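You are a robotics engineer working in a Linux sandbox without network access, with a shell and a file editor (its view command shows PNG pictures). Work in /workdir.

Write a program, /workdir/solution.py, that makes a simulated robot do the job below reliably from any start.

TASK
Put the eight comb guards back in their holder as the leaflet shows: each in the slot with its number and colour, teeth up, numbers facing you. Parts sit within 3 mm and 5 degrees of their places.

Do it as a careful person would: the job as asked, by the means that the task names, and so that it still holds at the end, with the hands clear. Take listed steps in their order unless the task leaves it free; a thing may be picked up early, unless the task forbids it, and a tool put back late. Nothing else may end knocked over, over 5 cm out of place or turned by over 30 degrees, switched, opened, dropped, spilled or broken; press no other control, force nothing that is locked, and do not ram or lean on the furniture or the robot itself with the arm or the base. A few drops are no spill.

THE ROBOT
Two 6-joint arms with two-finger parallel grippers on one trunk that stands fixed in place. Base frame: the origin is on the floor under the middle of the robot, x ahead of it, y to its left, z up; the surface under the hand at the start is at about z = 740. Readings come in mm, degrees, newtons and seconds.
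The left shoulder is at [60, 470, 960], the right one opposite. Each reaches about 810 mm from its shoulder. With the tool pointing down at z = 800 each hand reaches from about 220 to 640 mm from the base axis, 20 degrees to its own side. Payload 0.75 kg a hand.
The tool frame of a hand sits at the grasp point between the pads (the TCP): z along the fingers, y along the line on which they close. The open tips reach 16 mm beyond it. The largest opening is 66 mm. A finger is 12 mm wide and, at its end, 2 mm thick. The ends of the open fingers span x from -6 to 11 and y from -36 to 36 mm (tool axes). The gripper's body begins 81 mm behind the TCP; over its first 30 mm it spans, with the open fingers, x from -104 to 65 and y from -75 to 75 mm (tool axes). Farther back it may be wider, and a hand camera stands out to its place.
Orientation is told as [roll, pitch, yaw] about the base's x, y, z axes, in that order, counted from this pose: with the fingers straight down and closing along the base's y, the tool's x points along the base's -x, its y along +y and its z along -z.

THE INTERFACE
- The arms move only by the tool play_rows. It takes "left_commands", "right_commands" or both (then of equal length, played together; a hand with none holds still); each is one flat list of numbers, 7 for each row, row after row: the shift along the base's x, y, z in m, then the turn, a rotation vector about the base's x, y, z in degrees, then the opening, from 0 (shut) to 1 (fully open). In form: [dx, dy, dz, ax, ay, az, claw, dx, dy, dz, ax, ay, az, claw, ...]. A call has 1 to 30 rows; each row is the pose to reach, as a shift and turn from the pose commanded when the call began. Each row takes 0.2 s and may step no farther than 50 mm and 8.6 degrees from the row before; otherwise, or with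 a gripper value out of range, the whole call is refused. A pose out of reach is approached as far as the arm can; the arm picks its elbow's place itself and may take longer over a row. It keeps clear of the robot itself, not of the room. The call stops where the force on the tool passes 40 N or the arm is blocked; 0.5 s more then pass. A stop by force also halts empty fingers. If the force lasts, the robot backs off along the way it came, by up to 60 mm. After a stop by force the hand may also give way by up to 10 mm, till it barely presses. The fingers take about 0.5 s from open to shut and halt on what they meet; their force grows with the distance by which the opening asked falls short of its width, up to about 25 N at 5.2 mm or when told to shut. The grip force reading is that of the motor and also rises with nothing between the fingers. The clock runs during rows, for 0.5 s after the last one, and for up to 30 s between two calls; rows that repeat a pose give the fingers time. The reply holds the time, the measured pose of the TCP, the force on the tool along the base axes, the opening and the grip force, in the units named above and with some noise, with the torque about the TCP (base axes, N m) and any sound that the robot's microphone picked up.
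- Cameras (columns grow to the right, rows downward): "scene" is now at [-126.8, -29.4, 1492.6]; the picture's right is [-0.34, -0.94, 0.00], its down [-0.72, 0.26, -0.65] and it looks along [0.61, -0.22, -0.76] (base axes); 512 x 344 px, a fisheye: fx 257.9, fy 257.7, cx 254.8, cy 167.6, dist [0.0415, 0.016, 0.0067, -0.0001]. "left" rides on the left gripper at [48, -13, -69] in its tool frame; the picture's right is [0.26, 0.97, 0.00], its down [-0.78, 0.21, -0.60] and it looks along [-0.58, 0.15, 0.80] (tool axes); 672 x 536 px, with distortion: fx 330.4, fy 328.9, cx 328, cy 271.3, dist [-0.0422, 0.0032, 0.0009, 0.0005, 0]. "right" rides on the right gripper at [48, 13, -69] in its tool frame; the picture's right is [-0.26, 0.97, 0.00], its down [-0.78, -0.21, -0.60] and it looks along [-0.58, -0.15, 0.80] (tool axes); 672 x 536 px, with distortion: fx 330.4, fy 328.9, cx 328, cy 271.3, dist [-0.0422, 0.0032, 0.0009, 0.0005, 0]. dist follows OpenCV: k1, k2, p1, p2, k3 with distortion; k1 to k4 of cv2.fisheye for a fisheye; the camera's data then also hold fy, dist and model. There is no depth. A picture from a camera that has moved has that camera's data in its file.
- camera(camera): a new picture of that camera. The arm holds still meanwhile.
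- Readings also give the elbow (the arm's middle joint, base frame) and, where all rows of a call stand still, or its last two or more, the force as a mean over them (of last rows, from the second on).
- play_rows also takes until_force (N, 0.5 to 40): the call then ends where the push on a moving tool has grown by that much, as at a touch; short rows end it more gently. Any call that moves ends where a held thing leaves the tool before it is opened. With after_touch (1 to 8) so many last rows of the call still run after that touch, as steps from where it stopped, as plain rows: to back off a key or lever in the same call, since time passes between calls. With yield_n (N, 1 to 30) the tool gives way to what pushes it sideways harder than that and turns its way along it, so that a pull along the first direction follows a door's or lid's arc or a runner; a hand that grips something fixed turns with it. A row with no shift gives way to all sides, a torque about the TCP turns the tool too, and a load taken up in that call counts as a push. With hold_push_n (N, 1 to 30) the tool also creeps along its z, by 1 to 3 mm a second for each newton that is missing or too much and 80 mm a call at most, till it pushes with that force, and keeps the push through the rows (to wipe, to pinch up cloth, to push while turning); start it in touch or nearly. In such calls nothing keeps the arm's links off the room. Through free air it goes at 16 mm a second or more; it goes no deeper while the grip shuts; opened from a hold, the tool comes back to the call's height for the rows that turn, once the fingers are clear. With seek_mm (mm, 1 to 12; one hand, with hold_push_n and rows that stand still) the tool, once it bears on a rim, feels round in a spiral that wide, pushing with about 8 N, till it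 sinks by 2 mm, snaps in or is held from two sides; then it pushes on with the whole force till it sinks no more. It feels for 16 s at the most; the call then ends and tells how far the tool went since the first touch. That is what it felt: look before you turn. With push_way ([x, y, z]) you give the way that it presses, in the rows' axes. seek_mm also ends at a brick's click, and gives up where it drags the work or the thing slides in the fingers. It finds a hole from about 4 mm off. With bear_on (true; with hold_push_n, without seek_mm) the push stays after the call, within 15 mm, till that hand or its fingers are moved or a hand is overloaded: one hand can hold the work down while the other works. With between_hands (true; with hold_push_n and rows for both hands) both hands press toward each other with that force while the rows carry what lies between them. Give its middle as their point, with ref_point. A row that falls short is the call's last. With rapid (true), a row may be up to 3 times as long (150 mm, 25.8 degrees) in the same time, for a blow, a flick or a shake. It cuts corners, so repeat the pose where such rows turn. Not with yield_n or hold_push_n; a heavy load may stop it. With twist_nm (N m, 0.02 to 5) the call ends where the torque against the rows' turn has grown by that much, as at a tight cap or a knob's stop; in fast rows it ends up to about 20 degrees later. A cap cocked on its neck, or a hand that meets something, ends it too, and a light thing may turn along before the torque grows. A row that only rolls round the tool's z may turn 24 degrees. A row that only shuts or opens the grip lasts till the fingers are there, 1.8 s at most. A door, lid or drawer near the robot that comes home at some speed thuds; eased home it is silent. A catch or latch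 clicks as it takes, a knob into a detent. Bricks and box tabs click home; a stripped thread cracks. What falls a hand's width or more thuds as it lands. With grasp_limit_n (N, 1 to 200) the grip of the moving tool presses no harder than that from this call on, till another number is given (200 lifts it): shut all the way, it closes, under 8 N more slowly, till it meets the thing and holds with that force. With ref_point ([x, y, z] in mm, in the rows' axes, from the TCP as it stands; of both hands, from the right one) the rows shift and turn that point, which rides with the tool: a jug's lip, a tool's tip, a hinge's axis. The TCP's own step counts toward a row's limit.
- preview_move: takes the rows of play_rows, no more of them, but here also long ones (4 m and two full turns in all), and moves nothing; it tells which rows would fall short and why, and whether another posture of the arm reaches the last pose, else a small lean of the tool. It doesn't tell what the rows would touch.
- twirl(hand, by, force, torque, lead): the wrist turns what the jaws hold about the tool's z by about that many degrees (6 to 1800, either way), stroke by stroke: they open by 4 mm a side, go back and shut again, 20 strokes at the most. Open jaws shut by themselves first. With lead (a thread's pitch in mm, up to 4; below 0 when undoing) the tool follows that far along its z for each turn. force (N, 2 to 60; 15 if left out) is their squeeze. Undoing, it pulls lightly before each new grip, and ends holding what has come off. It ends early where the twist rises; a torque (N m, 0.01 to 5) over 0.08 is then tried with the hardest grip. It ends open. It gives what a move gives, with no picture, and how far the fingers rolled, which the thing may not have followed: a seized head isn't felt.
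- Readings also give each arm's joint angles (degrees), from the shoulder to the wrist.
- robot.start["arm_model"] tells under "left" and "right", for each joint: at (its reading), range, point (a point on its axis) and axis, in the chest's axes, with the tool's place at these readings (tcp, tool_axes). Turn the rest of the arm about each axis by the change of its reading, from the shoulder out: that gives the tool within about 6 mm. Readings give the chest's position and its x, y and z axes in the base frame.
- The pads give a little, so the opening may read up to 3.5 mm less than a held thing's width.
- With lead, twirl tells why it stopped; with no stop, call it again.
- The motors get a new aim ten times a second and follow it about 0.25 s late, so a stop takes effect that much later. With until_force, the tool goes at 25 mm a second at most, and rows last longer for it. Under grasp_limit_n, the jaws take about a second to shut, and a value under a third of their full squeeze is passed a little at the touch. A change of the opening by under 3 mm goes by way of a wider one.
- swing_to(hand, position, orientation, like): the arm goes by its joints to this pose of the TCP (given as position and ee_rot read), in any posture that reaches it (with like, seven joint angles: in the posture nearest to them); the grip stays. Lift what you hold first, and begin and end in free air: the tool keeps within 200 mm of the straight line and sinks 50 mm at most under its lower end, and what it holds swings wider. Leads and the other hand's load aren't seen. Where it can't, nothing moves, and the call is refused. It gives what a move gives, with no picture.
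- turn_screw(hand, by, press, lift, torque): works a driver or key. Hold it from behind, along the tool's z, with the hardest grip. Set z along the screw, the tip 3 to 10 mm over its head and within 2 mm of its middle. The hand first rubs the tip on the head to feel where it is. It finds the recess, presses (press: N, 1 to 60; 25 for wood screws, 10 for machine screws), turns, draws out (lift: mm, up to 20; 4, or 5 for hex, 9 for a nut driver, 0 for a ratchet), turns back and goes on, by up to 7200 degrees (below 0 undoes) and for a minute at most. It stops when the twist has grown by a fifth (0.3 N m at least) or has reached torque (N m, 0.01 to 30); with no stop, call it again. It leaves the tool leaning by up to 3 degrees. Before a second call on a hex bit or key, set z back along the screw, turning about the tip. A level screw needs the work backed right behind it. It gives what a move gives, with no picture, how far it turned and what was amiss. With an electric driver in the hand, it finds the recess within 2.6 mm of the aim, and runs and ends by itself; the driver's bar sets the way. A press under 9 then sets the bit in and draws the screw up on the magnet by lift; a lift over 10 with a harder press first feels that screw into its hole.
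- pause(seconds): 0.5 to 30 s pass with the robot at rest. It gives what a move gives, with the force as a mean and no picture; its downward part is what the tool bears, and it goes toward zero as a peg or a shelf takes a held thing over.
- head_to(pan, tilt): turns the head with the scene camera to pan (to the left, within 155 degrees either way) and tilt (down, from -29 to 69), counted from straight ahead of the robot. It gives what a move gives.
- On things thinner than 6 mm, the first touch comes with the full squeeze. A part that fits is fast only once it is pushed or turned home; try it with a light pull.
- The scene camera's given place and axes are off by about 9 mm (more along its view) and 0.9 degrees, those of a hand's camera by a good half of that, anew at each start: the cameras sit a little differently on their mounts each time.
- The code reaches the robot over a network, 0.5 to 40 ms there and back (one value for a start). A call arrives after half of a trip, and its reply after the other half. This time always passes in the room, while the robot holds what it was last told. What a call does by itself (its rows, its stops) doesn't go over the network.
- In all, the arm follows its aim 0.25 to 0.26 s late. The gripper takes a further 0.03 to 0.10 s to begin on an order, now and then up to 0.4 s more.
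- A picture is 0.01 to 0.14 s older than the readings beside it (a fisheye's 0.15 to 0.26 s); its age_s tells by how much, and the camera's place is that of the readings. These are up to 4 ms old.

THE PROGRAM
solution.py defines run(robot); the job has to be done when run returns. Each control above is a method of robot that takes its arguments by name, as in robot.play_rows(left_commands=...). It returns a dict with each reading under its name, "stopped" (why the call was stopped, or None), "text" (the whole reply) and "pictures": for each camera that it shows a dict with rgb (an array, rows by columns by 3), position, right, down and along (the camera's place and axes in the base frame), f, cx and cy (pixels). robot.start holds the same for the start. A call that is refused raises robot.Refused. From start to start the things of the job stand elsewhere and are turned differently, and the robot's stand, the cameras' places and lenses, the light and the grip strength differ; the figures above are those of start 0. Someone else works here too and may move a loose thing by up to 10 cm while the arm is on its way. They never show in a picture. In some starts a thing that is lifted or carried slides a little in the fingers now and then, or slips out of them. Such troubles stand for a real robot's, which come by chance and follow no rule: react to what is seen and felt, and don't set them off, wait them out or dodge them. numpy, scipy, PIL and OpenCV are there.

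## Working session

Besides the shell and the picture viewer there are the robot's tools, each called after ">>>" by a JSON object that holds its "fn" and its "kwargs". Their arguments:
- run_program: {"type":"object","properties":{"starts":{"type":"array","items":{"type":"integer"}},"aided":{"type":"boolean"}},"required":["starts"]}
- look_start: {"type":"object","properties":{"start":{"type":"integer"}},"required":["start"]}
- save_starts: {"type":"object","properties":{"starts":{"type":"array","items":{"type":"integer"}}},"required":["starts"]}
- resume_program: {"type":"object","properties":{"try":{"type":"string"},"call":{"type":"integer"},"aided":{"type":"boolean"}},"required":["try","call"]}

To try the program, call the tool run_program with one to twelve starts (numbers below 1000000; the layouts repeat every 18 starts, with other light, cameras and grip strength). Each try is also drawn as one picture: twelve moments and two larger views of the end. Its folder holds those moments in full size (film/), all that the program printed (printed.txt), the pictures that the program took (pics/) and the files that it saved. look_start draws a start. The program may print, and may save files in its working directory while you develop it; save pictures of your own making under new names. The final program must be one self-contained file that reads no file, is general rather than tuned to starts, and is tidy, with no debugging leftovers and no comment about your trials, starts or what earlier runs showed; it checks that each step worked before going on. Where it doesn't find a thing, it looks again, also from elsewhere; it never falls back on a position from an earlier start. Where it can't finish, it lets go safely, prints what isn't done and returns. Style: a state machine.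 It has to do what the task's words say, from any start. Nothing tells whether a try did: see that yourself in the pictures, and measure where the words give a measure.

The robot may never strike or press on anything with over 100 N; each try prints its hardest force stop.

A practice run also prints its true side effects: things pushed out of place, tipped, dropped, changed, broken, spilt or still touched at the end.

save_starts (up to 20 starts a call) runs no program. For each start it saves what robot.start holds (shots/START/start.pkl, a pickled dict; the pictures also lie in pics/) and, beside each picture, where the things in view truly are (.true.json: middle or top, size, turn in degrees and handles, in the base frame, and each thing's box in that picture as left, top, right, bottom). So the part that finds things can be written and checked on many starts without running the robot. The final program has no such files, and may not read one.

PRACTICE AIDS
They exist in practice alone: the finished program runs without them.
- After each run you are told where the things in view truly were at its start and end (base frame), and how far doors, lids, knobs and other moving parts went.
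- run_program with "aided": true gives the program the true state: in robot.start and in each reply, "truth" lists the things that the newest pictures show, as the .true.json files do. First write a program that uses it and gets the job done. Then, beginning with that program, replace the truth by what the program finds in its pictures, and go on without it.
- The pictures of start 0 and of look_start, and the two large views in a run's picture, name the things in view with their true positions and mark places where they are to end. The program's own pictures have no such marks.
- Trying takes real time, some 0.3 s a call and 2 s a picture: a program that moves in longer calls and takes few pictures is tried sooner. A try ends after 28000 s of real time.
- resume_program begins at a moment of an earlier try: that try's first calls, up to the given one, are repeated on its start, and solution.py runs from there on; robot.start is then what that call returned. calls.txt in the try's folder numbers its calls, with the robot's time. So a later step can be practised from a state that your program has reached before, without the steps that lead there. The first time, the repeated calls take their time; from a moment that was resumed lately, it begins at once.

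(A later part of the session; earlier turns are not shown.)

View /workdir/tmp/t0.png

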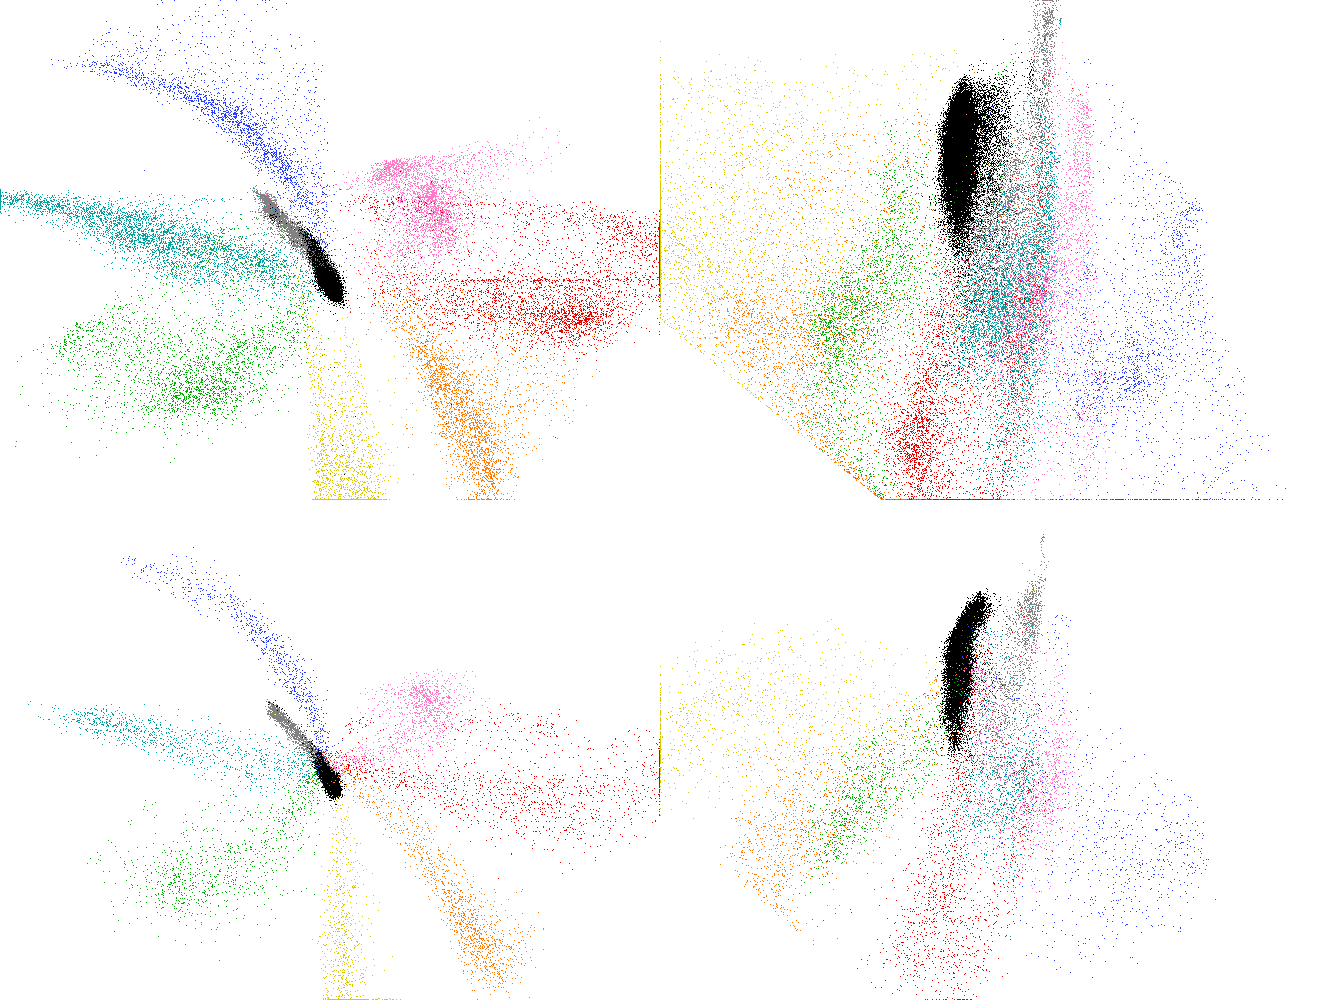

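```bash
cd /workdir; ls; wc -l src/*.py dev/*.py; cat src/a_geometry.py src/b_shapes.py
```

```text
dev
pics
runs
shots
solution.py
src
start0
tmp
  185 src/a_geometry.py
  141 src/b_shapes.py
  217 src/c_vision.py
   54 src/d_finding.py
  115 src/e_arm.py
  129 src/f_room.py
   19 dev/e1.py
   37 dev/e2.py
   11 dev/e3.py
   22 dev/e4.py
   13 dev/e5.py
   27 dev/e6.py
   65 dev/e7.py
   23 dev/e8.py
   30 dev/explib.py
   56 dev/kin.py
   57 dev/lib.py
   39 dev/mot.py
   25 dev/rec.py
  108 dev/shape.py
   27 dev/vis.py
 1400 total
"""Put the eight comb guards into their holder.

Lengths are in mm and angles in degrees; a pose is a 4 x 4 matrix.
"""
from dataclasses import dataclass, field
from functools import cached_property, lru_cache

import cv2
import numpy as np
from scipy.optimize import least_squares, linear_sum_assignment
from scipy.spatial import ConvexHull
from scipy.spatial.transform import Rotation

TABLE = 740.0
SIDES = {"left": 1, "right": -1}
X, Y, Z = np.eye(3)


# ---------------------------------------------------------------- poses

def turn(vector):
    """Rotation matrices from rotation vectors."""
    vector = np.asarray(vector, float)
    matrices = Rotation.from_rotvec(vector.reshape(-1, 3), degrees=True).as_matrix()
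    return matrices.reshape(vector.shape[:-1] + (3, 3))


def about(axis, angle):
    return turn(np.multiply.outer(angle, axis))


def turn_of(matrix):
    """Rotation vectors from rotation matrices or poses."""
    vectors = Rotation.from_matrix(matrix[..., :3, :3].reshape(-1, 3, 3)).as_rotvec(degrees=True)
    return vectors.reshape(matrix.shape[:-2] + (3,))


def pose(axes=np.eye(3), place=(0, 0, 0)):
    result = np.zeros(np.broadcast_shapes(np.shape(axes)[:-2], np.shape(place)[:-1]) + (4, 4))
    result[..., :3, :3], result[..., :3, 3], result[..., 3, 3] = axes, place, 1
    return result


def shift(place):
    return pose(place=place)


def inverse(frame):
    return np.linalg.inv(frame)


def carry(frame, points):
    """The points, given in the frame, in the coordinates that the frame is given in."""
    return points @ np.swapaxes(frame[..., :3, :3], -1, -2) + frame[..., None, :3, 3]


def nudge(step):
    """A small pose from a rotation vector and a shift."""
    return pose(turn(step[..., :3]), step[..., 3:])


def gap(start, end):
    """The rotation vector and shift from start to end, in the axes of start."""
    between = inverse(start) @ end
    return np.concatenate([turn_of(between), between[..., :3, 3]], -1)


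def on_table(x, y, yaw):
    return pose(about(Z, yaw), np.stack(np.broadcast_arrays(x, y, TABLE), -1))


def length(vectors):
    return np.linalg.norm(vectors, axis=-1)


def unit(vectors):
    return vectors / (length(vectors)[..., None] + 1e-12)


def angle_between(first, second):
    return np.degrees(np.arccos(np.clip((unit(first) * unit(second)).sum(-1), -1, 1)))


def straight(start, end, step=10.0, degrees=3.0):
    """Poses along the straight way from start (left out) to end."""
    rotation = turn_of(end[:3, :3] @ start[:3, :3].T)
    way = end[:3, 3] - start[:3, 3]
    count = int(max(length(way) / step, length(rotation) / degrees)) + 1
    parts = np.arange(1, count + 1)[:, None] / count
    return pose(turn(parts * rotation) @ start[:3, :3], start[:3, 3] + parts * way)


# ---------------------------------------------------------------- kinematics

ELBOW, FOREARM, HAND = np.array([59.55, 0, 300]), 300.0, 199.7
DOWN = np.diag([-1.0, 1.0, -1.0])
LOWEST = np.array([-100, -60, 30, -168, 14, -168])
HIGHEST = np.array([140, 67, 170, 168, 122, 168])


def shoulder(side):
    return np.array([60.0, 470.0 * side, 960.0])


def chain(side, joints):
    """Points on the six joint axes, the axes, and the pose of the tool."""
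    q = np.moveaxis(np.asarray(joints, float), -1, 0)
    base = about(Z, -side * q[0])
    upper = base @ about(Y, q[1])
    fore = upper @ about(Y, q[2])
    rolled = fore @ about(Z, -side * q[3])
    hand = rolled @ about(Y, q[4])
    elbow = shoulder(side) + upper @ ELBOW
    wrist = elbow + FOREARM * fore[..., 2]
    start = np.broadcast_to(shoulder(side), elbow.shape)
    points = np.stack([start, start, elbow, wrist, wrist, wrist], -2)
    axes = np.stack([-side * base[..., 2], base[..., 1], base[..., 1],
                     -side * fore[..., 2], rolled[..., 1], -side * hand[..., 2]], -2)
    return points, axes, pose(hand @ about(Z, -side * q[5]), wrist + HAND * hand[..., 2])


def tool_at(side, joints):
    return chain(side, joints)[2]


def joints_for(side, tool):
    """Joint angles for poses of the tool; the elbow is straight for those out of reach."""
    wrist = tool[..., :3, 3] - HAND * tool[..., :3, 2] - shoulder(side)
    upper, offset = length(ELBOW), np.arctan2(ELBOW[0], ELBOW[2])
    bend = np.arccos(np.clip((length(wrist) ** 2 - upper ** 2 - FOREARM ** 2) / (2 * upper * FOREARM), -1, 1))
    heading = np.arctan2(wrist[..., 1], wrist[..., 0])
    lean = (np.arctan2(length(wrist[..., :2]), wrist[..., 2])
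            - np.arctan2(FOREARM * np.sin(bend), upper + FOREARM * np.cos(bend)))
    fore = about(Z, np.degrees(heading)) @ about(Y, np.degrees(lean + bend))
    rest = np.swapaxes(fore, -1, -2) @ tool[..., :3, :3]
    return np.degrees(np.stack([-side * heading, lean - offset, bend + offset,
                                -side * np.arctan2(rest[..., 1, 2], rest[..., 0, 2]),
                                np.arccos(np.clip(rest[..., 2, 2], -1, 1)),
                                -side * np.arctan2(rest[..., 2, 1], -rest[..., 2, 0])], -1))


def leeway(joints):
    """How far the joints are from the ends of their working ranges."""
    return np.minimum(joints - LOWEST, HIGHEST - joints).min(-1)


def levers(side, joints):
    """Lever arms of gravity (m) about each joint, for weights at the elbow, the wrist and the hand."""
    points, axes, tool = chain(side, joints)
    weights = points[..., 2, :], points[..., 3, :], points[..., 3, :] + 100 * tool[..., :3, 2]
    return [(np.cross(weight[..., None, :] - points, -Z) * axes).sum(-1) / 1000 for weight in weights]


# What the readings can be off by: six joint zeros, then turn and shift of the arm's base and of its hand.
FAULT_DOUBT = np.array([1.0, 0.6, 0.6, 2.5, 2.5, 2.5, 0.5, 0.6, 0.1, 5, 4, 6, 0.15, 0.15, 0.15, 0.7, 0.7, 1.0])


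def true_tool(side, joints, faults):
    base = shift(shoulder(side)) @ nudge(faults[6:12]) @ shift(-shoulder(side))
    return base @ tool_at(side, joints + faults[:6]) @ nudge(faults[12:])


def solve_faults(holder, sightings):
    """The holder's pose, each side's faults and the worst miss of each sighting.

    A sighting is a side, its joint readings and the holder's pose in the tool frame.
    """
    sides, joints, views = map(np.array, zip(*sightings))
    doubt = np.r_[3, 40, 40, FAULT_DOUBT, FAULT_DOUBT]

    def unpack(x):
        return holder @ pose(about(Z, x[0]), (x[1], x[2], 0)), dict(zip(SIDES.values(), x[3:].reshape(2, -1)))

    def misses(x):
        place, faults = unpack(x)
        tools = np.zeros_like(views)
        for side in set(sides):
            tools[sides == side] = true_tool(side, joints[sides == side], faults[side])
        return gap(place, tools @ views) / np.repeat([0.15, 0.6], 3)

    x = np.zeros(len(doubt))
    for loss in ("linear", "soft_l1"):
        x = least_squares(lambda x: np.r_[misses(x).ravel(), x / doubt], x, loss=loss, f_scale=2, ftol=1e-4).x
    return *unpack(x), np.abs(misses(x)).max(1)


# ---------------------------------------------------------------- shapes
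# Guards and holder have x toward the back, y to the left and z up, from the middle of the underside.

NAMES = ["yellow", "teal", "pink", "green", "orange", "blue", "red", "white"]
LEAFLET_ORDER = [4, 5, 6, 7, 0, 1, 2, 3]
FOOT = np.array([7.0, 22.0, 26.0])
RIM = 12.0
LEAFLET = np.array([135.0, 210.0, 265.0])


class Solid:
    """A convex body."""

    def __init__(self, corners):
        self.corners = np.array(corners, float)
        self.planes = np.unique(ConvexHull(self.corners).equations.round(4), axis=0)

    def distance(self, points):
        """How far the points are outside at least; below zero inside."""
        return (points @ self.planes[:, :3].T + self.planes[:, 3]).max(-1)

    def hides(self, eye, points, grow):
        room = grow - self.planes[:, 3] - self.planes[:, :3] @ eye
        rate = (points - eye) @ self.planes[:, :3].T
        part = room / np.where(np.abs(rate) < 1e-9, 1e-9, rate)
        return np.where(rate < 0, part, 0).max(1, initial=0) < np.where(rate >= 0, part, 1).min(1, initial=1)


def block(xs, ys, zs):
    return Solid([(x, y, z) for x in xs for y in ys for z in zs])


class Shape:
    """Convex bodies, and points along their edges with the edge's direction and its two faces."""

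    def __init__(self, spacing):
        self.spacing = spacing
        self.solids = []
        self.edges = np.zeros((0, 4, 3))
        self.weights = np.zeros(0)

    def add_edge(self, start, end, normal, other_normal, weight=1.0):
        count = max(1, int(length(end - start) / self.spacing))
        rows = [[point, unit(end - start), normal, other_normal] for point in np.linspace(start, end, count + 2)[1:-1]]
        self.edges = np.concatenate([self.edges, rows])
        self.weights = np.r_[self.weights, np.full(count, weight)]

    def add_prism(self, outline, right, left, weight=1.0, buried=()):
        """A body with this outline in x and z; the sides listed as buried show no edges."""
        outline = np.insert(np.array(outline, float), 1, 0, axis=1)
        following = np.roll(outline, -1, 0)
        normals = unit(np.cross(following - outline, Y))
        normals *= np.sign(((outline - outline.mean(0)) * normals).sum(1))[:, None]
        self.solids.append(Solid(np.r_[outline + right * Y, outline + left * Y]))
        for i, (start, end) in enumerate(zip(outline, following)):
            if i not in buried:
                self.add_edge(start + right * Y, end + right * Y, normals[i], -Y, weight)
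                self.add_edge(start + left * Y, end + left * Y, normals[i], Y, weight)
                if (i - 1) % len(outline) not in buried:
                    self.add_edge(start + right * Y, start + left * Y, normals[i], normals[i - 1], weight)

    def add_box(self, xs, ys, zs, weight=1.0):
        self.add_prism([(xs[0], zs[0]), (xs[1], zs[0]), (xs[1], zs[1]), (xs[0], zs[1])], *ys, weight)

    def add_rectangle(self, middle, half, weight=1.0):
        corners = middle + np.array([(-1, -1, 0), (1, -1, 0), (1, 1, 0), (-1, 1, 0)]) * (*half, 0)
        for start, end in zip(corners, np.roll(corners, -1, 0)):
            self.add_edge(start, end, Z, Z, weight)

    def seen_from(self, eye):
        """The indices of the edge points that the shape itself doesn't hide."""
        seen = np.flatnonzero(((self.edges[:, 2:] * (eye - self.edges[:, :1])).sum(2) > 0).any(1))
        for solid in self.solids:
            seen = seen[~solid.hides(eye, self.edges[seen, 0], -0.08)]
        return seen


def height_of(number):
    return 52.0 + 2 * number


@lru_cache(None)
def guard_shape(number):
    top, back = height_of(number), 0.3 + 3.16 * number
    shape = Shape(2.0)
    shape.add_box((-7.03, 7.03), (-21.93, 21.93), (0.8, FOOT[2]), 2.0)
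    shape.add_prism([(-6.6, FOOT[2]), (-6.6, 35.5), (-4.1, 35.5), (-4.1, FOOT[2])], -21.65, 21.65, buried=[3])
    tooth = [(-6, FOOT[2]), (-6, top - 6), (back - 1.9, top), (back, top - 4.2), (5.9 if number else 2.5, FOOT[2])]
    for y in np.linspace(-21.55, 19.28, 8):
        shape.add_prism(tooth, y, y + 2.27, buried=[4])
    return shape


@lru_cache(None)
def guard_hull(number):
    return Solid(np.concatenate([solid.corners for solid in guard_shape(number).solids]))


def slot(number):
    """Where this guard stands in the holder."""
    x, z = (-28.3, 13.0) if number < 4 else (36.2, 34.0)
    return shift((x, 90 - 60 * (number % 4), z))


@lru_cache(None)
def holder_shape():
    shape = Shape(3.0)
    shape.add_box((-64, 0), (-124.4, 124.4), (-0.5, 13))
    shape.add_box((0, 65), (-124.4, 124.4), (-0.5, 34))
    for number in range(8):
        x, y, z = slot(number)[:3, 3]
        shape.add_rectangle(np.array([x - 21.9, y - 10.4, z + 0.1]), (6.3, 10.4), 2.0)
        shape.add_box((x - 9.6, x + 9.6), (y - 25.5, y + 25.5), (z, z + RIM))
        shape.add_rectangle(np.array([x, y, z + RIM]), (7.8, 23.6))
    return shape


@lru_cache(None)
def leaflet_shape():
    """The leaflet's face, from the middle of its lower edge."""
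    shape = Shape(8.0)
    shape.add_prism([(0, 0), (LEAFLET[0], LEAFLET[2]), (LEAFLET[0], 0)], -LEAFLET[1], LEAFLET[1], buried=[1, 2])
    for z in (0, 1):
        shape.add_edge(LEAFLET * (z, -1, z), LEAFLET * (z, 1, z), unit(Z - X), unit(Z - X))
    return shape


def finger_edges(opening):
    """The finger edges that a hand's camera sees against the background, from end to end."""
    ends = np.array([[(9, 0, 16.66), (0, -0.17, 16.33)],
                     [(-2.85, 0.2, 13), (-16.57, 4.06, -25)],
                     [(9.13, 4.05, 12), (15.63, 17.91, -20)]]) + opening / 2 * Y
    return np.stack([ends, ends * (1, -1, 1)])


def nominal_mount(side):
    """A hand camera's pose in the tool frame, as built."""
    axes = [[0.256 * side, -0.7757, -0.5769], [0.9667, 0.2054 * side, 0.1528 * side], [0, -0.5968, 0.8024]]
    return pose(Rotation.from_matrix(axes).as_matrix(), (48, -12.7 * side, -68.5))
```

```bash
cd /workdir; cat src/c_vision.py src/d_finding.py
```

```text
# ---------------------------------------------------------------- pictures

def sample(image, pixels):
    """The image at any array of pixel positions."""
    flat = np.asarray(pixels, np.float32).reshape(-1, 2)
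    rows = np.resize(flat, (len(flat) // 1024 + 1, 1024, 2)) if len(flat) else np.zeros((1, 1, 2), np.float32)
    values = cv2.remap(image, rows, None, cv2.INTER_LINEAR, borderMode=cv2.BORDER_REPLICATE)
    return values.reshape(-1, *image.shape[2:])[:len(flat)].reshape(np.shape(pixels)[:-1] + image.shape[2:])


def fill(mask, pixels, value=1):
    """Fill the convex outline of these pixel positions."""
    outline = cv2.convexHull(np.round(np.clip(pixels, -3000, 3000) * 8).astype(np.int32))
    cv2.fillConvexPoly(mask, outline, value, cv2.LINE_8, 3)


class Picture:
    """A picture in linear light, with its lens and the best known pose of its camera."""

    def __init__(self, data, camera=None):
        self.light = cv2.GaussianBlur((np.asarray(data["rgb"], np.float32) / 255) ** 2.2, (0, 0), 0.5)
        self.size = np.array(self.light.shape[1::-1])
        self.focal = np.array([data["f"], data["fy"]])
        self.centre = np.array([data["cx"], data["cy"]])
        self.distortion = np.array(data["dist"], float)
        self.fisheye = data["model"] == "fisheye"
        axes = Rotation.from_matrix(np.c_[data["right"], data["down"], data["along"]]).as_matrix()
        self.camera = pose(axes, data["position"]) if camera is None else camera
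        self.clear = np.ones(self.light.shape[:2], np.float32)

    def project(self, points):
        """Pixel positions of points in the room."""
        local = (points - self.camera[:3, 3]) @ self.camera[:3, :3]
        flat = local[..., :2] / np.maximum(local[..., 2:], 1e-3)
        square, k = (flat ** 2).sum(-1, keepdims=True), self.distortion
        if self.fisheye:
            radius = np.sqrt(square) + 1e-9
            angle = np.arctan(radius)
            flat = flat / radius * angle * np.polyval([*k[::-1], 1], angle ** 2)
        else:
            square = np.minimum(square, 4)
            skew = 2 * flat * (np.clip(flat, -2, 2) @ k[[3, 2]])[..., None] + square * k[[3, 2]]
            flat = flat * np.polyval([k[4], k[1], k[0], 1], square) + skew
        return flat * self.focal + self.centre

    def rays(self, pixels):
        matrix = np.vstack([np.c_[np.diag(self.focal), self.centre], Z])
        undo = cv2.fisheye.undistortPoints if self.fisheye else cv2.undistortPoints
        flat = undo(np.asarray(pixels, float).reshape(-1, 1, 2), matrix, self.distortion).reshape(-1, 2)
        return unit(np.c_[flat, np.ones(len(flat))]) @ self.camera[:3, :3].T

    def place_of(self, pixels, height):
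        """The points at this height that the pixels show."""
        rays = self.rays(pixels)
        return self.camera[:3, 3] + rays * (height - self.camera[2, 3]) / np.minimum(rays[:, 2:], -1e-3)

    def shows(self, pixels, border=2):
        inside = ((pixels > border) & (pixels < self.size - 1 - border)).all(-1)
        return inside & (sample(self.clear, pixels) > 0.9)

    def blank_fingers(self, tool, opening):
        for tip, rear, outer in finger_edges(opening):
            along = np.linspace(-0.12, 2.3, 30)[:, None]
            points = np.r_[tip, rear[0] + along * (rear[1] - rear[0]), outer[0] + along * (outer[1] - outer[0])]
            fill(self.clear, self.project(carry(tool, points)), 0)
        self.clear = cv2.erode(self.clear, np.ones((5, 5), np.uint8))

    def normals(self, points, directions):
        """Pixel positions of edge points, and the directions across the edges."""
        pixels = self.project(points)
        along = unit(self.project(points + 0.05 * directions) - pixels)
        return pixels, along[:, ::-1] * (-1, 1)

    @cached_property
    def grain(self):
        """The direction of the edge at each pixel as a doubled angle, fading out where there is none."""
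        shade = 255 * cv2.GaussianBlur(self.light + 0.004, (0, 0), 0.7) ** 0.45
        dx, dy = (cv2.Sobel(shade, -1, *order, scale=1 / 8) for order in ((1, 0), (0, 1)))
        field = np.stack([(dx * dx - dy * dy).sum(2), 2 * (dx * dy).sum(2)], -1)
        return field * (self.clear / ((dx * dx + dy * dy).sum(2) + 40))[..., None]

    def find_edges(self, pixels, across, reach):
        """For each pixel, the offset to the likeliest edge within reach, and that edge's contrast."""
        steps = np.arange(-reach - 2.5, reach + 2.51, 0.5)
        lines = pixels[:, None] + steps[:, None] * across[:, None]
        aside = across[:, None, ::-1] * (1.5, -1.5)
        profile = sum(sample(self.light, lines + k * aside) for k in (-1, 0, 1)) / 3
        slope = length(profile[:, 3:] - profile[:, :-3])
        level = (profile[:, :-7] + profile[:, 7:]).mean(2) / 2
        steps = steps[2:-5] + 0.75
        before, here, after = slope[:, 1:-3], slope[:, 2:-2], slope[:, 3:-1]
        contrast = 116 * here / (level + 0.004) ** 0.55 * ((here >= before) & (here > after))
        best = np.arange(len(pixels)), (contrast * np.exp(-0.5 * (steps / (0.6 * reach)) ** 2)).argmax(1)
        fine = 0.25 * (before - after)[best] / np.minimum((before - 2 * here + after)[best], -1e-9)
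        offsets = steps[best[1]] + np.clip(fine, -0.5, 0.5)
        return offsets, contrast[best] * self.shows(pixels + offsets[:, None] * across)


# ---------------------------------------------------------------- fitting shapes

@dataclass
class Fit:
    """A shape's pose, what the picture tells about it, and how many of its edge points were seen and met."""
    pose: np.ndarray
    information: np.ndarray
    seen: float
    met: float

    @property
    def share(self):
        return self.met / max(self.seen, 1e-6)


def visible_edges(picture, shape, place, blockers, everywhere=False):
    """Edge points, their directions (both in the shape's frame) and weights; blockers are (solid, pose)."""
    eye = picture.camera[:3, 3]
    seen = shape.seen_from(carry(inverse(place), eye[None])[0])
    points = carry(place, shape.edges[seen, 0])
    keep = (points - eye) @ picture.camera[:3, 2] > 0.45 * length(points - eye)
    keep &= everywhere | picture.shows(picture.project(points))
    for solid, frame in blockers:
        local = carry(inverse(frame), np.r_[[eye], points])
        keep &= ~solid.hides(local[0], local[1:], 0.8)
    return shape.edges[seen[keep], 0], shape.edges[seen[keep], 1], shape.weights[seen[keep]]


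def slide_shape(picture, shape, place, reach, blockers=(), colour=None):
    """Slide the shape over the picture by up to reach pixels; gives the best score and its pose.

    colour is a map that is one where the picture has the shape's colour and zero elsewhere.
    """
    points, directions, weights = visible_edges(picture, shape, place, blockers, everywhere=True)
    pixels, across = picture.normals(carry(place, points), directions @ place[:3, :3].T)
    inside = (np.abs(pixels - picture.size / 2) < picture.size / 2 + reach).all(1)
    if inside.sum() < 12:
        return -np.inf, place
    pixels, across, weights = pixels[inside], across[inside], weights[inside]
    band = 2 + int(np.ptp(pixels, axis=0).mean() / 16)
    corner = np.floor(pixels.min(0)).astype(int) - band - 1
    width, height = np.ceil(pixels.max(0)).astype(int) + band + 2 - corner
    stencil = np.zeros((height, width, 3), np.float32)
    columns, rows = np.round(pixels - corner).astype(int).T
    doubled = np.c_[across[:, 0] ** 2 - across[:, 1] ** 2, 2 * across.prod(1), np.zeros(len(across))]
    np.add.at(stencil, (rows, columns), doubled * (weights / weights.sum())[:, None])
    if colour is None:
        colour = np.zeros_like(picture.clear)
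    else:
        outline = np.zeros((height, width), np.float32)
        for solid in shape.solids:
            fill(outline, picture.project(carry(place, solid.corners)) - corner)
        ring = cv2.dilate(outline, np.ones((2 * band + 1, 2 * band + 1), np.uint8)) - outline
        stencil[..., 2] = outline / max(outline.sum(), 1) - 0.7 * ring / max(ring.sum(), 1)
    cut, size = np.c_[np.eye(2), reach - corner], (int(width + 2 * reach), int(height + 2 * reach))
    window = np.dstack([cv2.warpAffine(layer, cut, size) for layer in (picture.grain, colour)])
    _, score, _, best = cv2.minMaxLoc(cv2.matchTemplate(window, stencil, cv2.TM_CCORR))
    old, new = picture.rays(pixels.mean(0) + [(0, 0), np.subtract(best, reach)])
    eye = picture.camera[:3, 3]
    return score, shift(eye) @ pose(about(unit(np.cross(old, new)), angle_between(old, new))) @ shift(-eye) @ place


def fit_shape(picture, shape, place, reaches, doubt, blockers=()):
    """Pull the shape onto the picture's edges; doubt is how many degrees and mm the given place may be off."""
    prior, first = np.diag(1 / np.repeat(doubt, 3) ** 2.0), place
    for reach in reaches:
        points, directions, weights = visible_edges(picture, shape, place, blockers)
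        if len(points) < 12:
            return Fit(first, np.zeros((6, 6)), 0, 0)
        pixels, across = picture.normals(carry(place, points), directions @ place[:3, :3].T)
        offsets, contrast = picture.find_edges(pixels, across, reach)
        found = pixels + offsets[:, None] * across
        trust = weights * np.clip((contrast - 3) / 15, 0, 1)
        for _ in range(3):
            room = carry(place, points)
            pixels = picture.project(room)
            misses = ((found - pixels) * across).sum(1)
            slopes = ((picture.project(room + 0.01 * place.T[:3, None, :3]) - pixels) * across).sum(2).T * 100
            slopes = np.c_[np.radians(np.cross(points, slopes)), slopes]
            pull = trust / (1 + (misses / (0.2 * reach)) ** 2) / (0.5 * reach) ** 2
            information = slopes.T @ (slopes * pull[:, None])
            step = np.linalg.solve(information + prior, slopes.T @ (pull * misses) - prior @ gap(first, place))
            place = place @ nudge(step)
    return Fit(place, information, weights.sum(), (trust * np.exp(-0.5 * (misses / 0.5) ** 2)).sum())


def calibrate_mount(side, shots):
    """A hand camera's true pose in the tool frame, from (picture, opening) pairs that show the fingers."""
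    doubt = np.array([0.6, 0.6, 0.6, 5, 5, 7])
    parts = [np.linspace(0.1, 0.9, 8), np.linspace(0, 1, 25), np.linspace(0, 1, 25)] * 2
    models = []
    for _, opening in shots:
        lines = finger_edges(opening).reshape(6, 2, 3)
        models.append((np.concatenate([a + np.outer(part, b - a) for (a, b), part in zip(lines, parts)]),
                       np.concatenate([np.tile(unit(b - a), (len(part), 1)) for (a, b), part in zip(lines, parts)])))

    def mount(step):
        for picture, _ in shots:
            picture.camera = inverse(nudge(step) @ inverse(nominal_mount(side)))
        return shots[0][0].camera

    def misses(step):
        mount(step)
        return np.concatenate([((found - picture.project(points)) * across).sum(1) for picture, points, found, across, _ in edges])

    step = np.zeros(6)
    for reach in (40, 25, 15, 8, 4, 2):
        mount(step)
        edges = []
        for (picture, _), (points, directions) in zip(shots, models):
            pixels, across = picture.normals(points, directions)
            offsets, contrast = picture.find_edges(pixels, across, reach)
            edges.append((picture, points, pixels + offsets[:, None] * across, across, np.clip((contrast - 8) / 20, 0, 1)))
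        trust = np.concatenate([edge[4] for edge in edges])
        step = least_squares(lambda x: np.r_[misses(x) * trust, x / doubt * reach / 2], step,
                             loss="cauchy", f_scale=reach / 4).x
    return mount(step), np.mean((np.abs(misses(step)) < 0.7) & (trust > 0))


# ---------------------------------------------------------------- finding things

def table_colour(picture):
    """The usual colour of the table top in this picture."""
    grid = np.stack(np.meshgrid(np.arange(220, 660, 15), np.arange(-520, 520, 15), [TABLE]), -1).reshape(-1, 3)
    ahead = angle_between(grid - picture.camera[:3, 3], picture.camera[:3, 2]) < 60
    pixels = picture.project(grid[ahead])
    colours = sample(picture.light, pixels[picture.shows(pixels)])
    warm = colours[colours[:, 0] > 1.5 * colours[:, 2]]
    return np.median(warm, 0) if len(warm) > 10 else None


def lay_flat(picture, place, height):
    """The pose on the table that looks most like this one, judged at this height over its underside."""
    x, y, _ = picture.place_of(picture.project(carry(place, height * Z[None])), TABLE + height)[0]
    return on_table(x, y, np.degrees(np.arctan2(place[1, 0], place[0, 0])))


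def find_fixture(picture, shape, colour, height):
    """The pose of the holder or the leaflet in the scene picture, and the score of the match."""
    tries = [slide_shape(picture, shape, on_table(x, y, 0), 22, colour=colour)
             for x in range(400, 800, 110) for y in range(-330, 331, 110)]
    for yaws in (np.arange(-30, 31, 5), np.arange(-3, 4)):
        score, place = max(tries, key=lambda found: found[0])
        place = lay_flat(picture, place, height)
        tries = [slide_shape(picture, shape, place @ pose(about(Z, yaw)), 6, colour=colour) for yaw in yaws]
    score, place = max(tries, key=lambda found: found[0])
    return lay_flat(picture, place, height), score


def find_fixtures(picture):
    relative = picture.light / table_colour(picture)
    dark = np.clip(2 - 5 * relative[..., 0], 0, 1)
    paper = np.clip(2.5 * (relative[..., 2] - 1.3), 0, 1) * np.clip(5 * relative[..., 0] - 2, 0, 1)
    return find_fixture(picture, holder_shape(), dark, 25), find_fixture(picture, leaflet_shape(), paper, 0)


def sight_holder(picture, expected):
    """The holder in a hand's picture, where it may be some centimetres and degrees from the expected pose."""
    wood = table_colour(picture)
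    dark = None if wood is None else np.clip(2 - 5 * picture.light[..., 0] / wood[0], 0, 1) * picture.clear
    shape, ray = holder_shape(), unit(expected[:3, 3] - picture.camera[:3, 3])
    tries = [slide_shape(picture, shape, shift(farther * ray) @ expected @ pose(about(Z, yaw)), 110, colour=dark)
             for farther in (-40, -20, 0, 20, 40) for yaw in (-5, 0, 5)]
    fits = []
    for _, place in sorted(tries, key=lambda found: -found[0])[:3]:
        place = fit_shape(picture, shape, place, (24, 16, 10, 6), (6, 30)).pose
        place = slide_shape(picture, shape, place, 15, colour=dark)[1]
        fits.append(fit_shape(picture, shape, place, (8, 6, 4, 3, 2, 2), (4, 15)))
        if fits[-1].share > 0.65:
            break
    return max(fits, key=lambda fit: fit.share)
```

```bash
cd /workdir; cat src/e_arm.py src/f_room.py
```

```text
# ---------------------------------------------------------------- the arms

class Setback(Exception):
    """A step didn't go as planned."""


class Bumped(Setback):
    """The robot stopped a move."""


def joint_lag(side, joints):
    """How far gravity pulls each joint off its command, and how far friction makes it trail."""
    elbow, wrist, hand = levers(side, joints)
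    sag = np.array([0, 0.29 + 1.46 * elbow[1] + 1.73 * wrist[1], 1.67 * wrist[2] - 0.09,
                    4.9 * hand[3], 3.1 * hand[4], 0])
    drag = np.array([0.16, 0.69 + 1.24 * elbow[1] + 0.71 * wrist[1], 1.57 * abs(wrist[2]), 0.17, 0.23, 0.17])
    return sag, drag


class Arm:
    """One arm. Its joints are what the motors read; its tool is where the hand truly is, as far as known."""

    def __init__(self, robot, name):
        self.robot, self.name, self.side = robot, name, SIDES[name]
        self.mount = nominal_mount(self.side)
        self.command = None
        self.claw = 1.0
        self.faults = np.zeros(len(FAULT_DOUBT))
        self.heading = np.zeros(6)
        self.read(robot.start)

    def read(self, reply):
        axes = Rotation.from_euler("xyz", reply[self.name + "_ee_rot"], degrees=True).as_matrix() @ DOWN
        self.joints = joints_for(self.side, pose(axes, reply[self.name + "_position"]))
        self.opening = reply[self.name + "_width"]

    @property
    def tool(self):
        return true_tool(self.side, self.joints, self.faults)

    def aim(self, tool):
        """The joint readings at which the hand truly has this pose."""
        wanted = tool
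        for _ in range(4):
            joints = joints_for(self.side, wanted)
            wanted = tool @ inverse(true_tool(self.side, joints, self.faults)) @ tool_at(self.side, joints)
        return joints_for(self.side, wanted)

    def swing(self, joints):
        """Go through free air by the robot's own means; this also tells what pose is commanded."""
        tool = tool_at(self.side, joints)
        angles = Rotation.from_matrix(tool[:3, :3] @ DOWN).as_euler("xyz", degrees=True)
        reply = self.robot.swing_to(hand=self.name, position=tool[:3, 3].tolist(), orientation=angles.tolist(),
                                    like=np.insert(joints, 2, 0).tolist())
        self.read(reply)
        self.command = joints

    def play(self, commands, claws=None, **options):
        """Send joint commands as rows, with more rows where a step is too long."""
        rows, last = [], self.command
        for command, claw in zip(commands, [self.claw] * len(commands) if claws is None else claws):
            count = 1
            while True:
                parts = np.linspace(last, command, count + 1)
                steps = gap(tool_at(self.side, parts[:-1]), tool_at(self.side, parts[1:]))
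                if length(steps[:, :3]).max() < 8.3 and length(steps[:, 3:]).max() < 48:
                    break
                count += 1
            rows += [(part, claw) for part in parts[1:]]
            last = command
        for first in range(0, len(rows), 30):
            joints, claws = map(np.array, zip(*rows[first:first + 30]))
            start, tools = tool_at(self.side, self.command), tool_at(self.side, joints)
            flat = np.c_[(tools[:, :3, 3] - start[:3, 3]) / 1000, turn_of(tools[:, :3, :3] @ start[:3, :3].T), claws]
            reply = self.robot.play_rows(**{self.name + "_commands": flat.ravel().tolist()}, **options)
            self.read(reply)
            self.command, self.claw = joints[-1], claws[-1]
            if reply["stopped"]:
                self.command = self.joints
                raise Bumped(f"the {self.name} arm was stopped: {reply['stopped']}")

    def follow(self, path, relax=True):
        """Take the joints along the path, leading each by what it trails."""
        path = np.r_[[self.joints], path]
        steps = np.diff(path, axis=0)
        moving = np.abs(steps).sum(0) > 0.04
        commands, heading = [], np.zeros(6)
        for start, step in zip(path, steps):
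            turned = np.where(np.abs(step) > 1e-3, np.sign(step), heading) * moving
            sag, drag = joint_lag(self.side, start + step)
            if (turned != heading)[1:3].any() or not commands:
                commands.append(start - sag + 0.9 * drag * turned)
            heading = turned
            commands.append(start + step - sag + drag * heading)
        self.heading = np.where(moving, heading, self.heading)
        self.play(commands + [commands[-1], path[-1] - sag] if relax else commands)

    def go(self, *tools, step=10.0, relax=True):
        """Move the hand on straight ways through these poses."""
        way = [self.tool]
        for tool in tools:
            way += list(straight(way[-1], tool, step, max(2.0, step / 5)))
        self.follow(self.aim(np.array(way[1:])), relax)

    def set_opening(self, opening, rows=1, **options):
        claws = np.linspace(min(self.claw, self.opening / 66), opening / 66, rows + 1)[1:]
        self.play([self.command] * (rows + 1), np.r_[claws, claws[-1]].clip(0, 1), **options)

    def look(self):
        tool = self.tool
        picture = Picture(self.robot.camera(camera=self.name)["pictures"][self.name], tool @ self.mount)
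        picture.blank_fingers(tool, self.opening)
        return picture


# ---------------------------------------------------------------- keeping clear

class Bodies:
    """Convex bodies that move together, with how far each extends in many directions."""

    def __init__(self, solids):
        count = np.arange(90)
        height, angle = 1 - (2 * count + 1) / 90, count * 2.39996
        spread = np.c_[np.sqrt(1 - height ** 2) * np.cos(angle), np.sqrt(1 - height ** 2) * np.sin(angle), height]
        faces = np.concatenate([solid.planes[:, :3] for solid in solids])
        self.directions = unit(np.unique(np.r_[spread, faces].round(2), axis=0)).astype(np.float32)
        self.extents = np.array([(solid.corners @ self.directions.T).max(0) for solid in solids], np.float32)
        self.corners = [solid.corners for solid in solids]

    def clearance(self, frames, obstacles, enough=60.0):
        """For each pose, how far at least the bodies stay from the obstacles, which are (solid, pose) pairs."""
        shape, frames = frames.shape[:-2], frames.reshape(-1, 4, 4)
        least = np.full(len(frames), enough)
        corners = np.concatenate(self.corners)
        firsts = np.cumsum([0] + [len(some) for some in self.corners[:-1]])
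        for solid, place in obstacles:
            planes = solid.planes @ (inverse(place) @ frames)
            heights = (planes[..., :3] @ corners.T + planes[..., 3:]).astype(np.float32)
            apart = np.minimum.reduceat(heights, firsts, -1).max(1)
            close = np.flatnonzero(apart.min(1) < least)
            local = carry(inverse(frames[close]) @ place, solid.corners).astype(np.float32)
            beyond = ((local @ self.directions.T).min(1)[:, None] - self.extents).max(2)
            least[close] = np.minimum(least[close], np.maximum(apart[close], beyond).min(1))
        return least.reshape(shape)


def finger_solids(opening):
    corners = np.array([(x, y, 16.7) for x in (-3, 9) for y in (-0.2, 2.2)]
                       + [(x, y, -45) for x in (-26, 27) for y in (6, 29)]) + opening / 2 * Y
    return [Solid(corners), Solid(corners * (1, -1, 1))]


def hand_solids(side, opening):
    lens = nominal_mount(side)[1, 3]
    return finger_solids(opening) + [
        block((-34, 34), (-opening / 2 - 32, opening / 2 + 32), (-62, -45)),
        block((-36, 34), (-76, 76), (-112, -60)),
        block((30, 68), (lens - 24, lens + 24), (-112, -60)),
        block((-106, 0), (-45, 45), (-150, -78)),
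        block((-45, 45), (-45, 45), (-250, -110))]


@lru_cache(None)
def hand_bodies(side, opening):
    return Bodies(hand_solids(side, opening))


@lru_cache(None)
def guard_solids(number):
    """The foot and the teeth of a guard."""
    foot, *teeth = guard_shape(number).solids
    return [block((-FOOT[0], FOOT[0]), (-FOOT[1], FOOT[1]), (0, FOOT[2])),
            Solid(np.concatenate([tooth.corners for tooth in teeth]))]


HOLDER_SOLIDS = [block((-64, 0), (-124.5, 124.5), (0, 13)), block((-38, -18), (-116, 116), (0, 13 + RIM)),
                 block((0, 65), (-124.5, 124.5), (0, 34)), block((26, 46), (-116, 116), (0, 34 + RIM)),
                 block((-12, 12), (-148, 148), (0, 8))]
LEAFLET_SOLID = Solid([(x, y, z) for y in (-215, 215) for x, z in ((-10, 0), (LEAFLET[0] - 12, 272), (200, 0))])
TABLE_SOLID = block((-500, 2000), (-1500, 1500), (-300, 0))
PLATFORM_SOLID = block((-500, 200), (-1500, 1500), (0, 22))


@dataclass
class Room:
    """Where things are, as far as known; the free table top lies between the two y of sides."""
    holder: np.ndarray
    leaflet: np.ndarray
    sides: tuple
    guards: dict = field(default_factory=dict)

    def furniture(self):
        right, left = self.sides
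        solids = [TABLE_SOLID, PLATFORM_SOLID, block((0, 2000), (-2000, right), (0, 900)),
                  block((200, 2000), (left, 2000), (0, 150))]
        return [(solid, shift(TABLE * Z)) for solid in solids] + [(LEAFLET_SOLID, self.leaflet)]

    def guard_parts(self, numbers):
        return [(solid, self.guards[number]) for number in numbers for solid in guard_solids(number)]

    def holder_parts(self):
        return [(solid, self.holder) for solid in HOLDER_SOLIDS]

    def things(self, without=()):
        return self.holder_parts() + self.guard_parts(set(self.guards) - set(without))

    def obstacles(self, without=()):
        return self.furniture() + self.things(without)


def joint_steps(start, end, degrees=4.0):
    """Joint angles from start (left out) to end, easing in and out."""
    count = int(np.abs(end - start).max() / degrees * 1.3) + 2
    parts = np.arange(1, count + 1) / count
    return start + np.outer(0.4 * parts + 0.3 * (1 - np.cos(np.pi * parts)), end - start)


def find_way(arm, goal, bodies, obstacles, margin=22.0):
    """Joint angles to pass on the way to the goal's, as direct and low as the obstacles allow."""
    def room_along(*stops):
        path = np.concatenate([np.linspace(a, b, int(np.abs(a - b).max() / 1.5) + 2) for a, b in zip(stops, stops[1:])])
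        tools = true_tool(arm.side, path, arm.faults)
        clear = bodies.clearance(tools, obstacles, margin)
        gone = np.r_[0, np.cumsum(length(np.diff(tools[:, :3, 3], axis=0)))]
        needed = np.minimum(np.minimum(clear[0] + 0.2 * gone, clear[-1] + 0.2 * (gone[-1] - gone)), margin)
        return (clear - needed).min() > -1.5

    def above(joints, lift, back):
        tool = true_tool(arm.side, joints, arm.faults)
        inward = unit((shoulder(arm.side) - tool[:3, 3]) * (1, 1, 0))
        return np.clip(arm.aim(shift(lift * Z + back * inward) @ tool), LOWEST, HIGHEST)

    start = arm.joints
    if room_along(start, goal):
        return [goal]
    for lift in (25, 50, 80, 120, 170, 230):
        for back in (0, 40, 100):
            first, middle, last = (above(joints, lift, back) for joints in (start, (start + goal) / 2, goal))
            for stops in ([middle], [first], [last], [first, last], [first, above((first + last) / 2, lift / 2, back), last]):
                if room_along(start, *stops, goal):
                    return stops + [goal]
    raise Setback(f"no free way for the {arm.name} arm")
```

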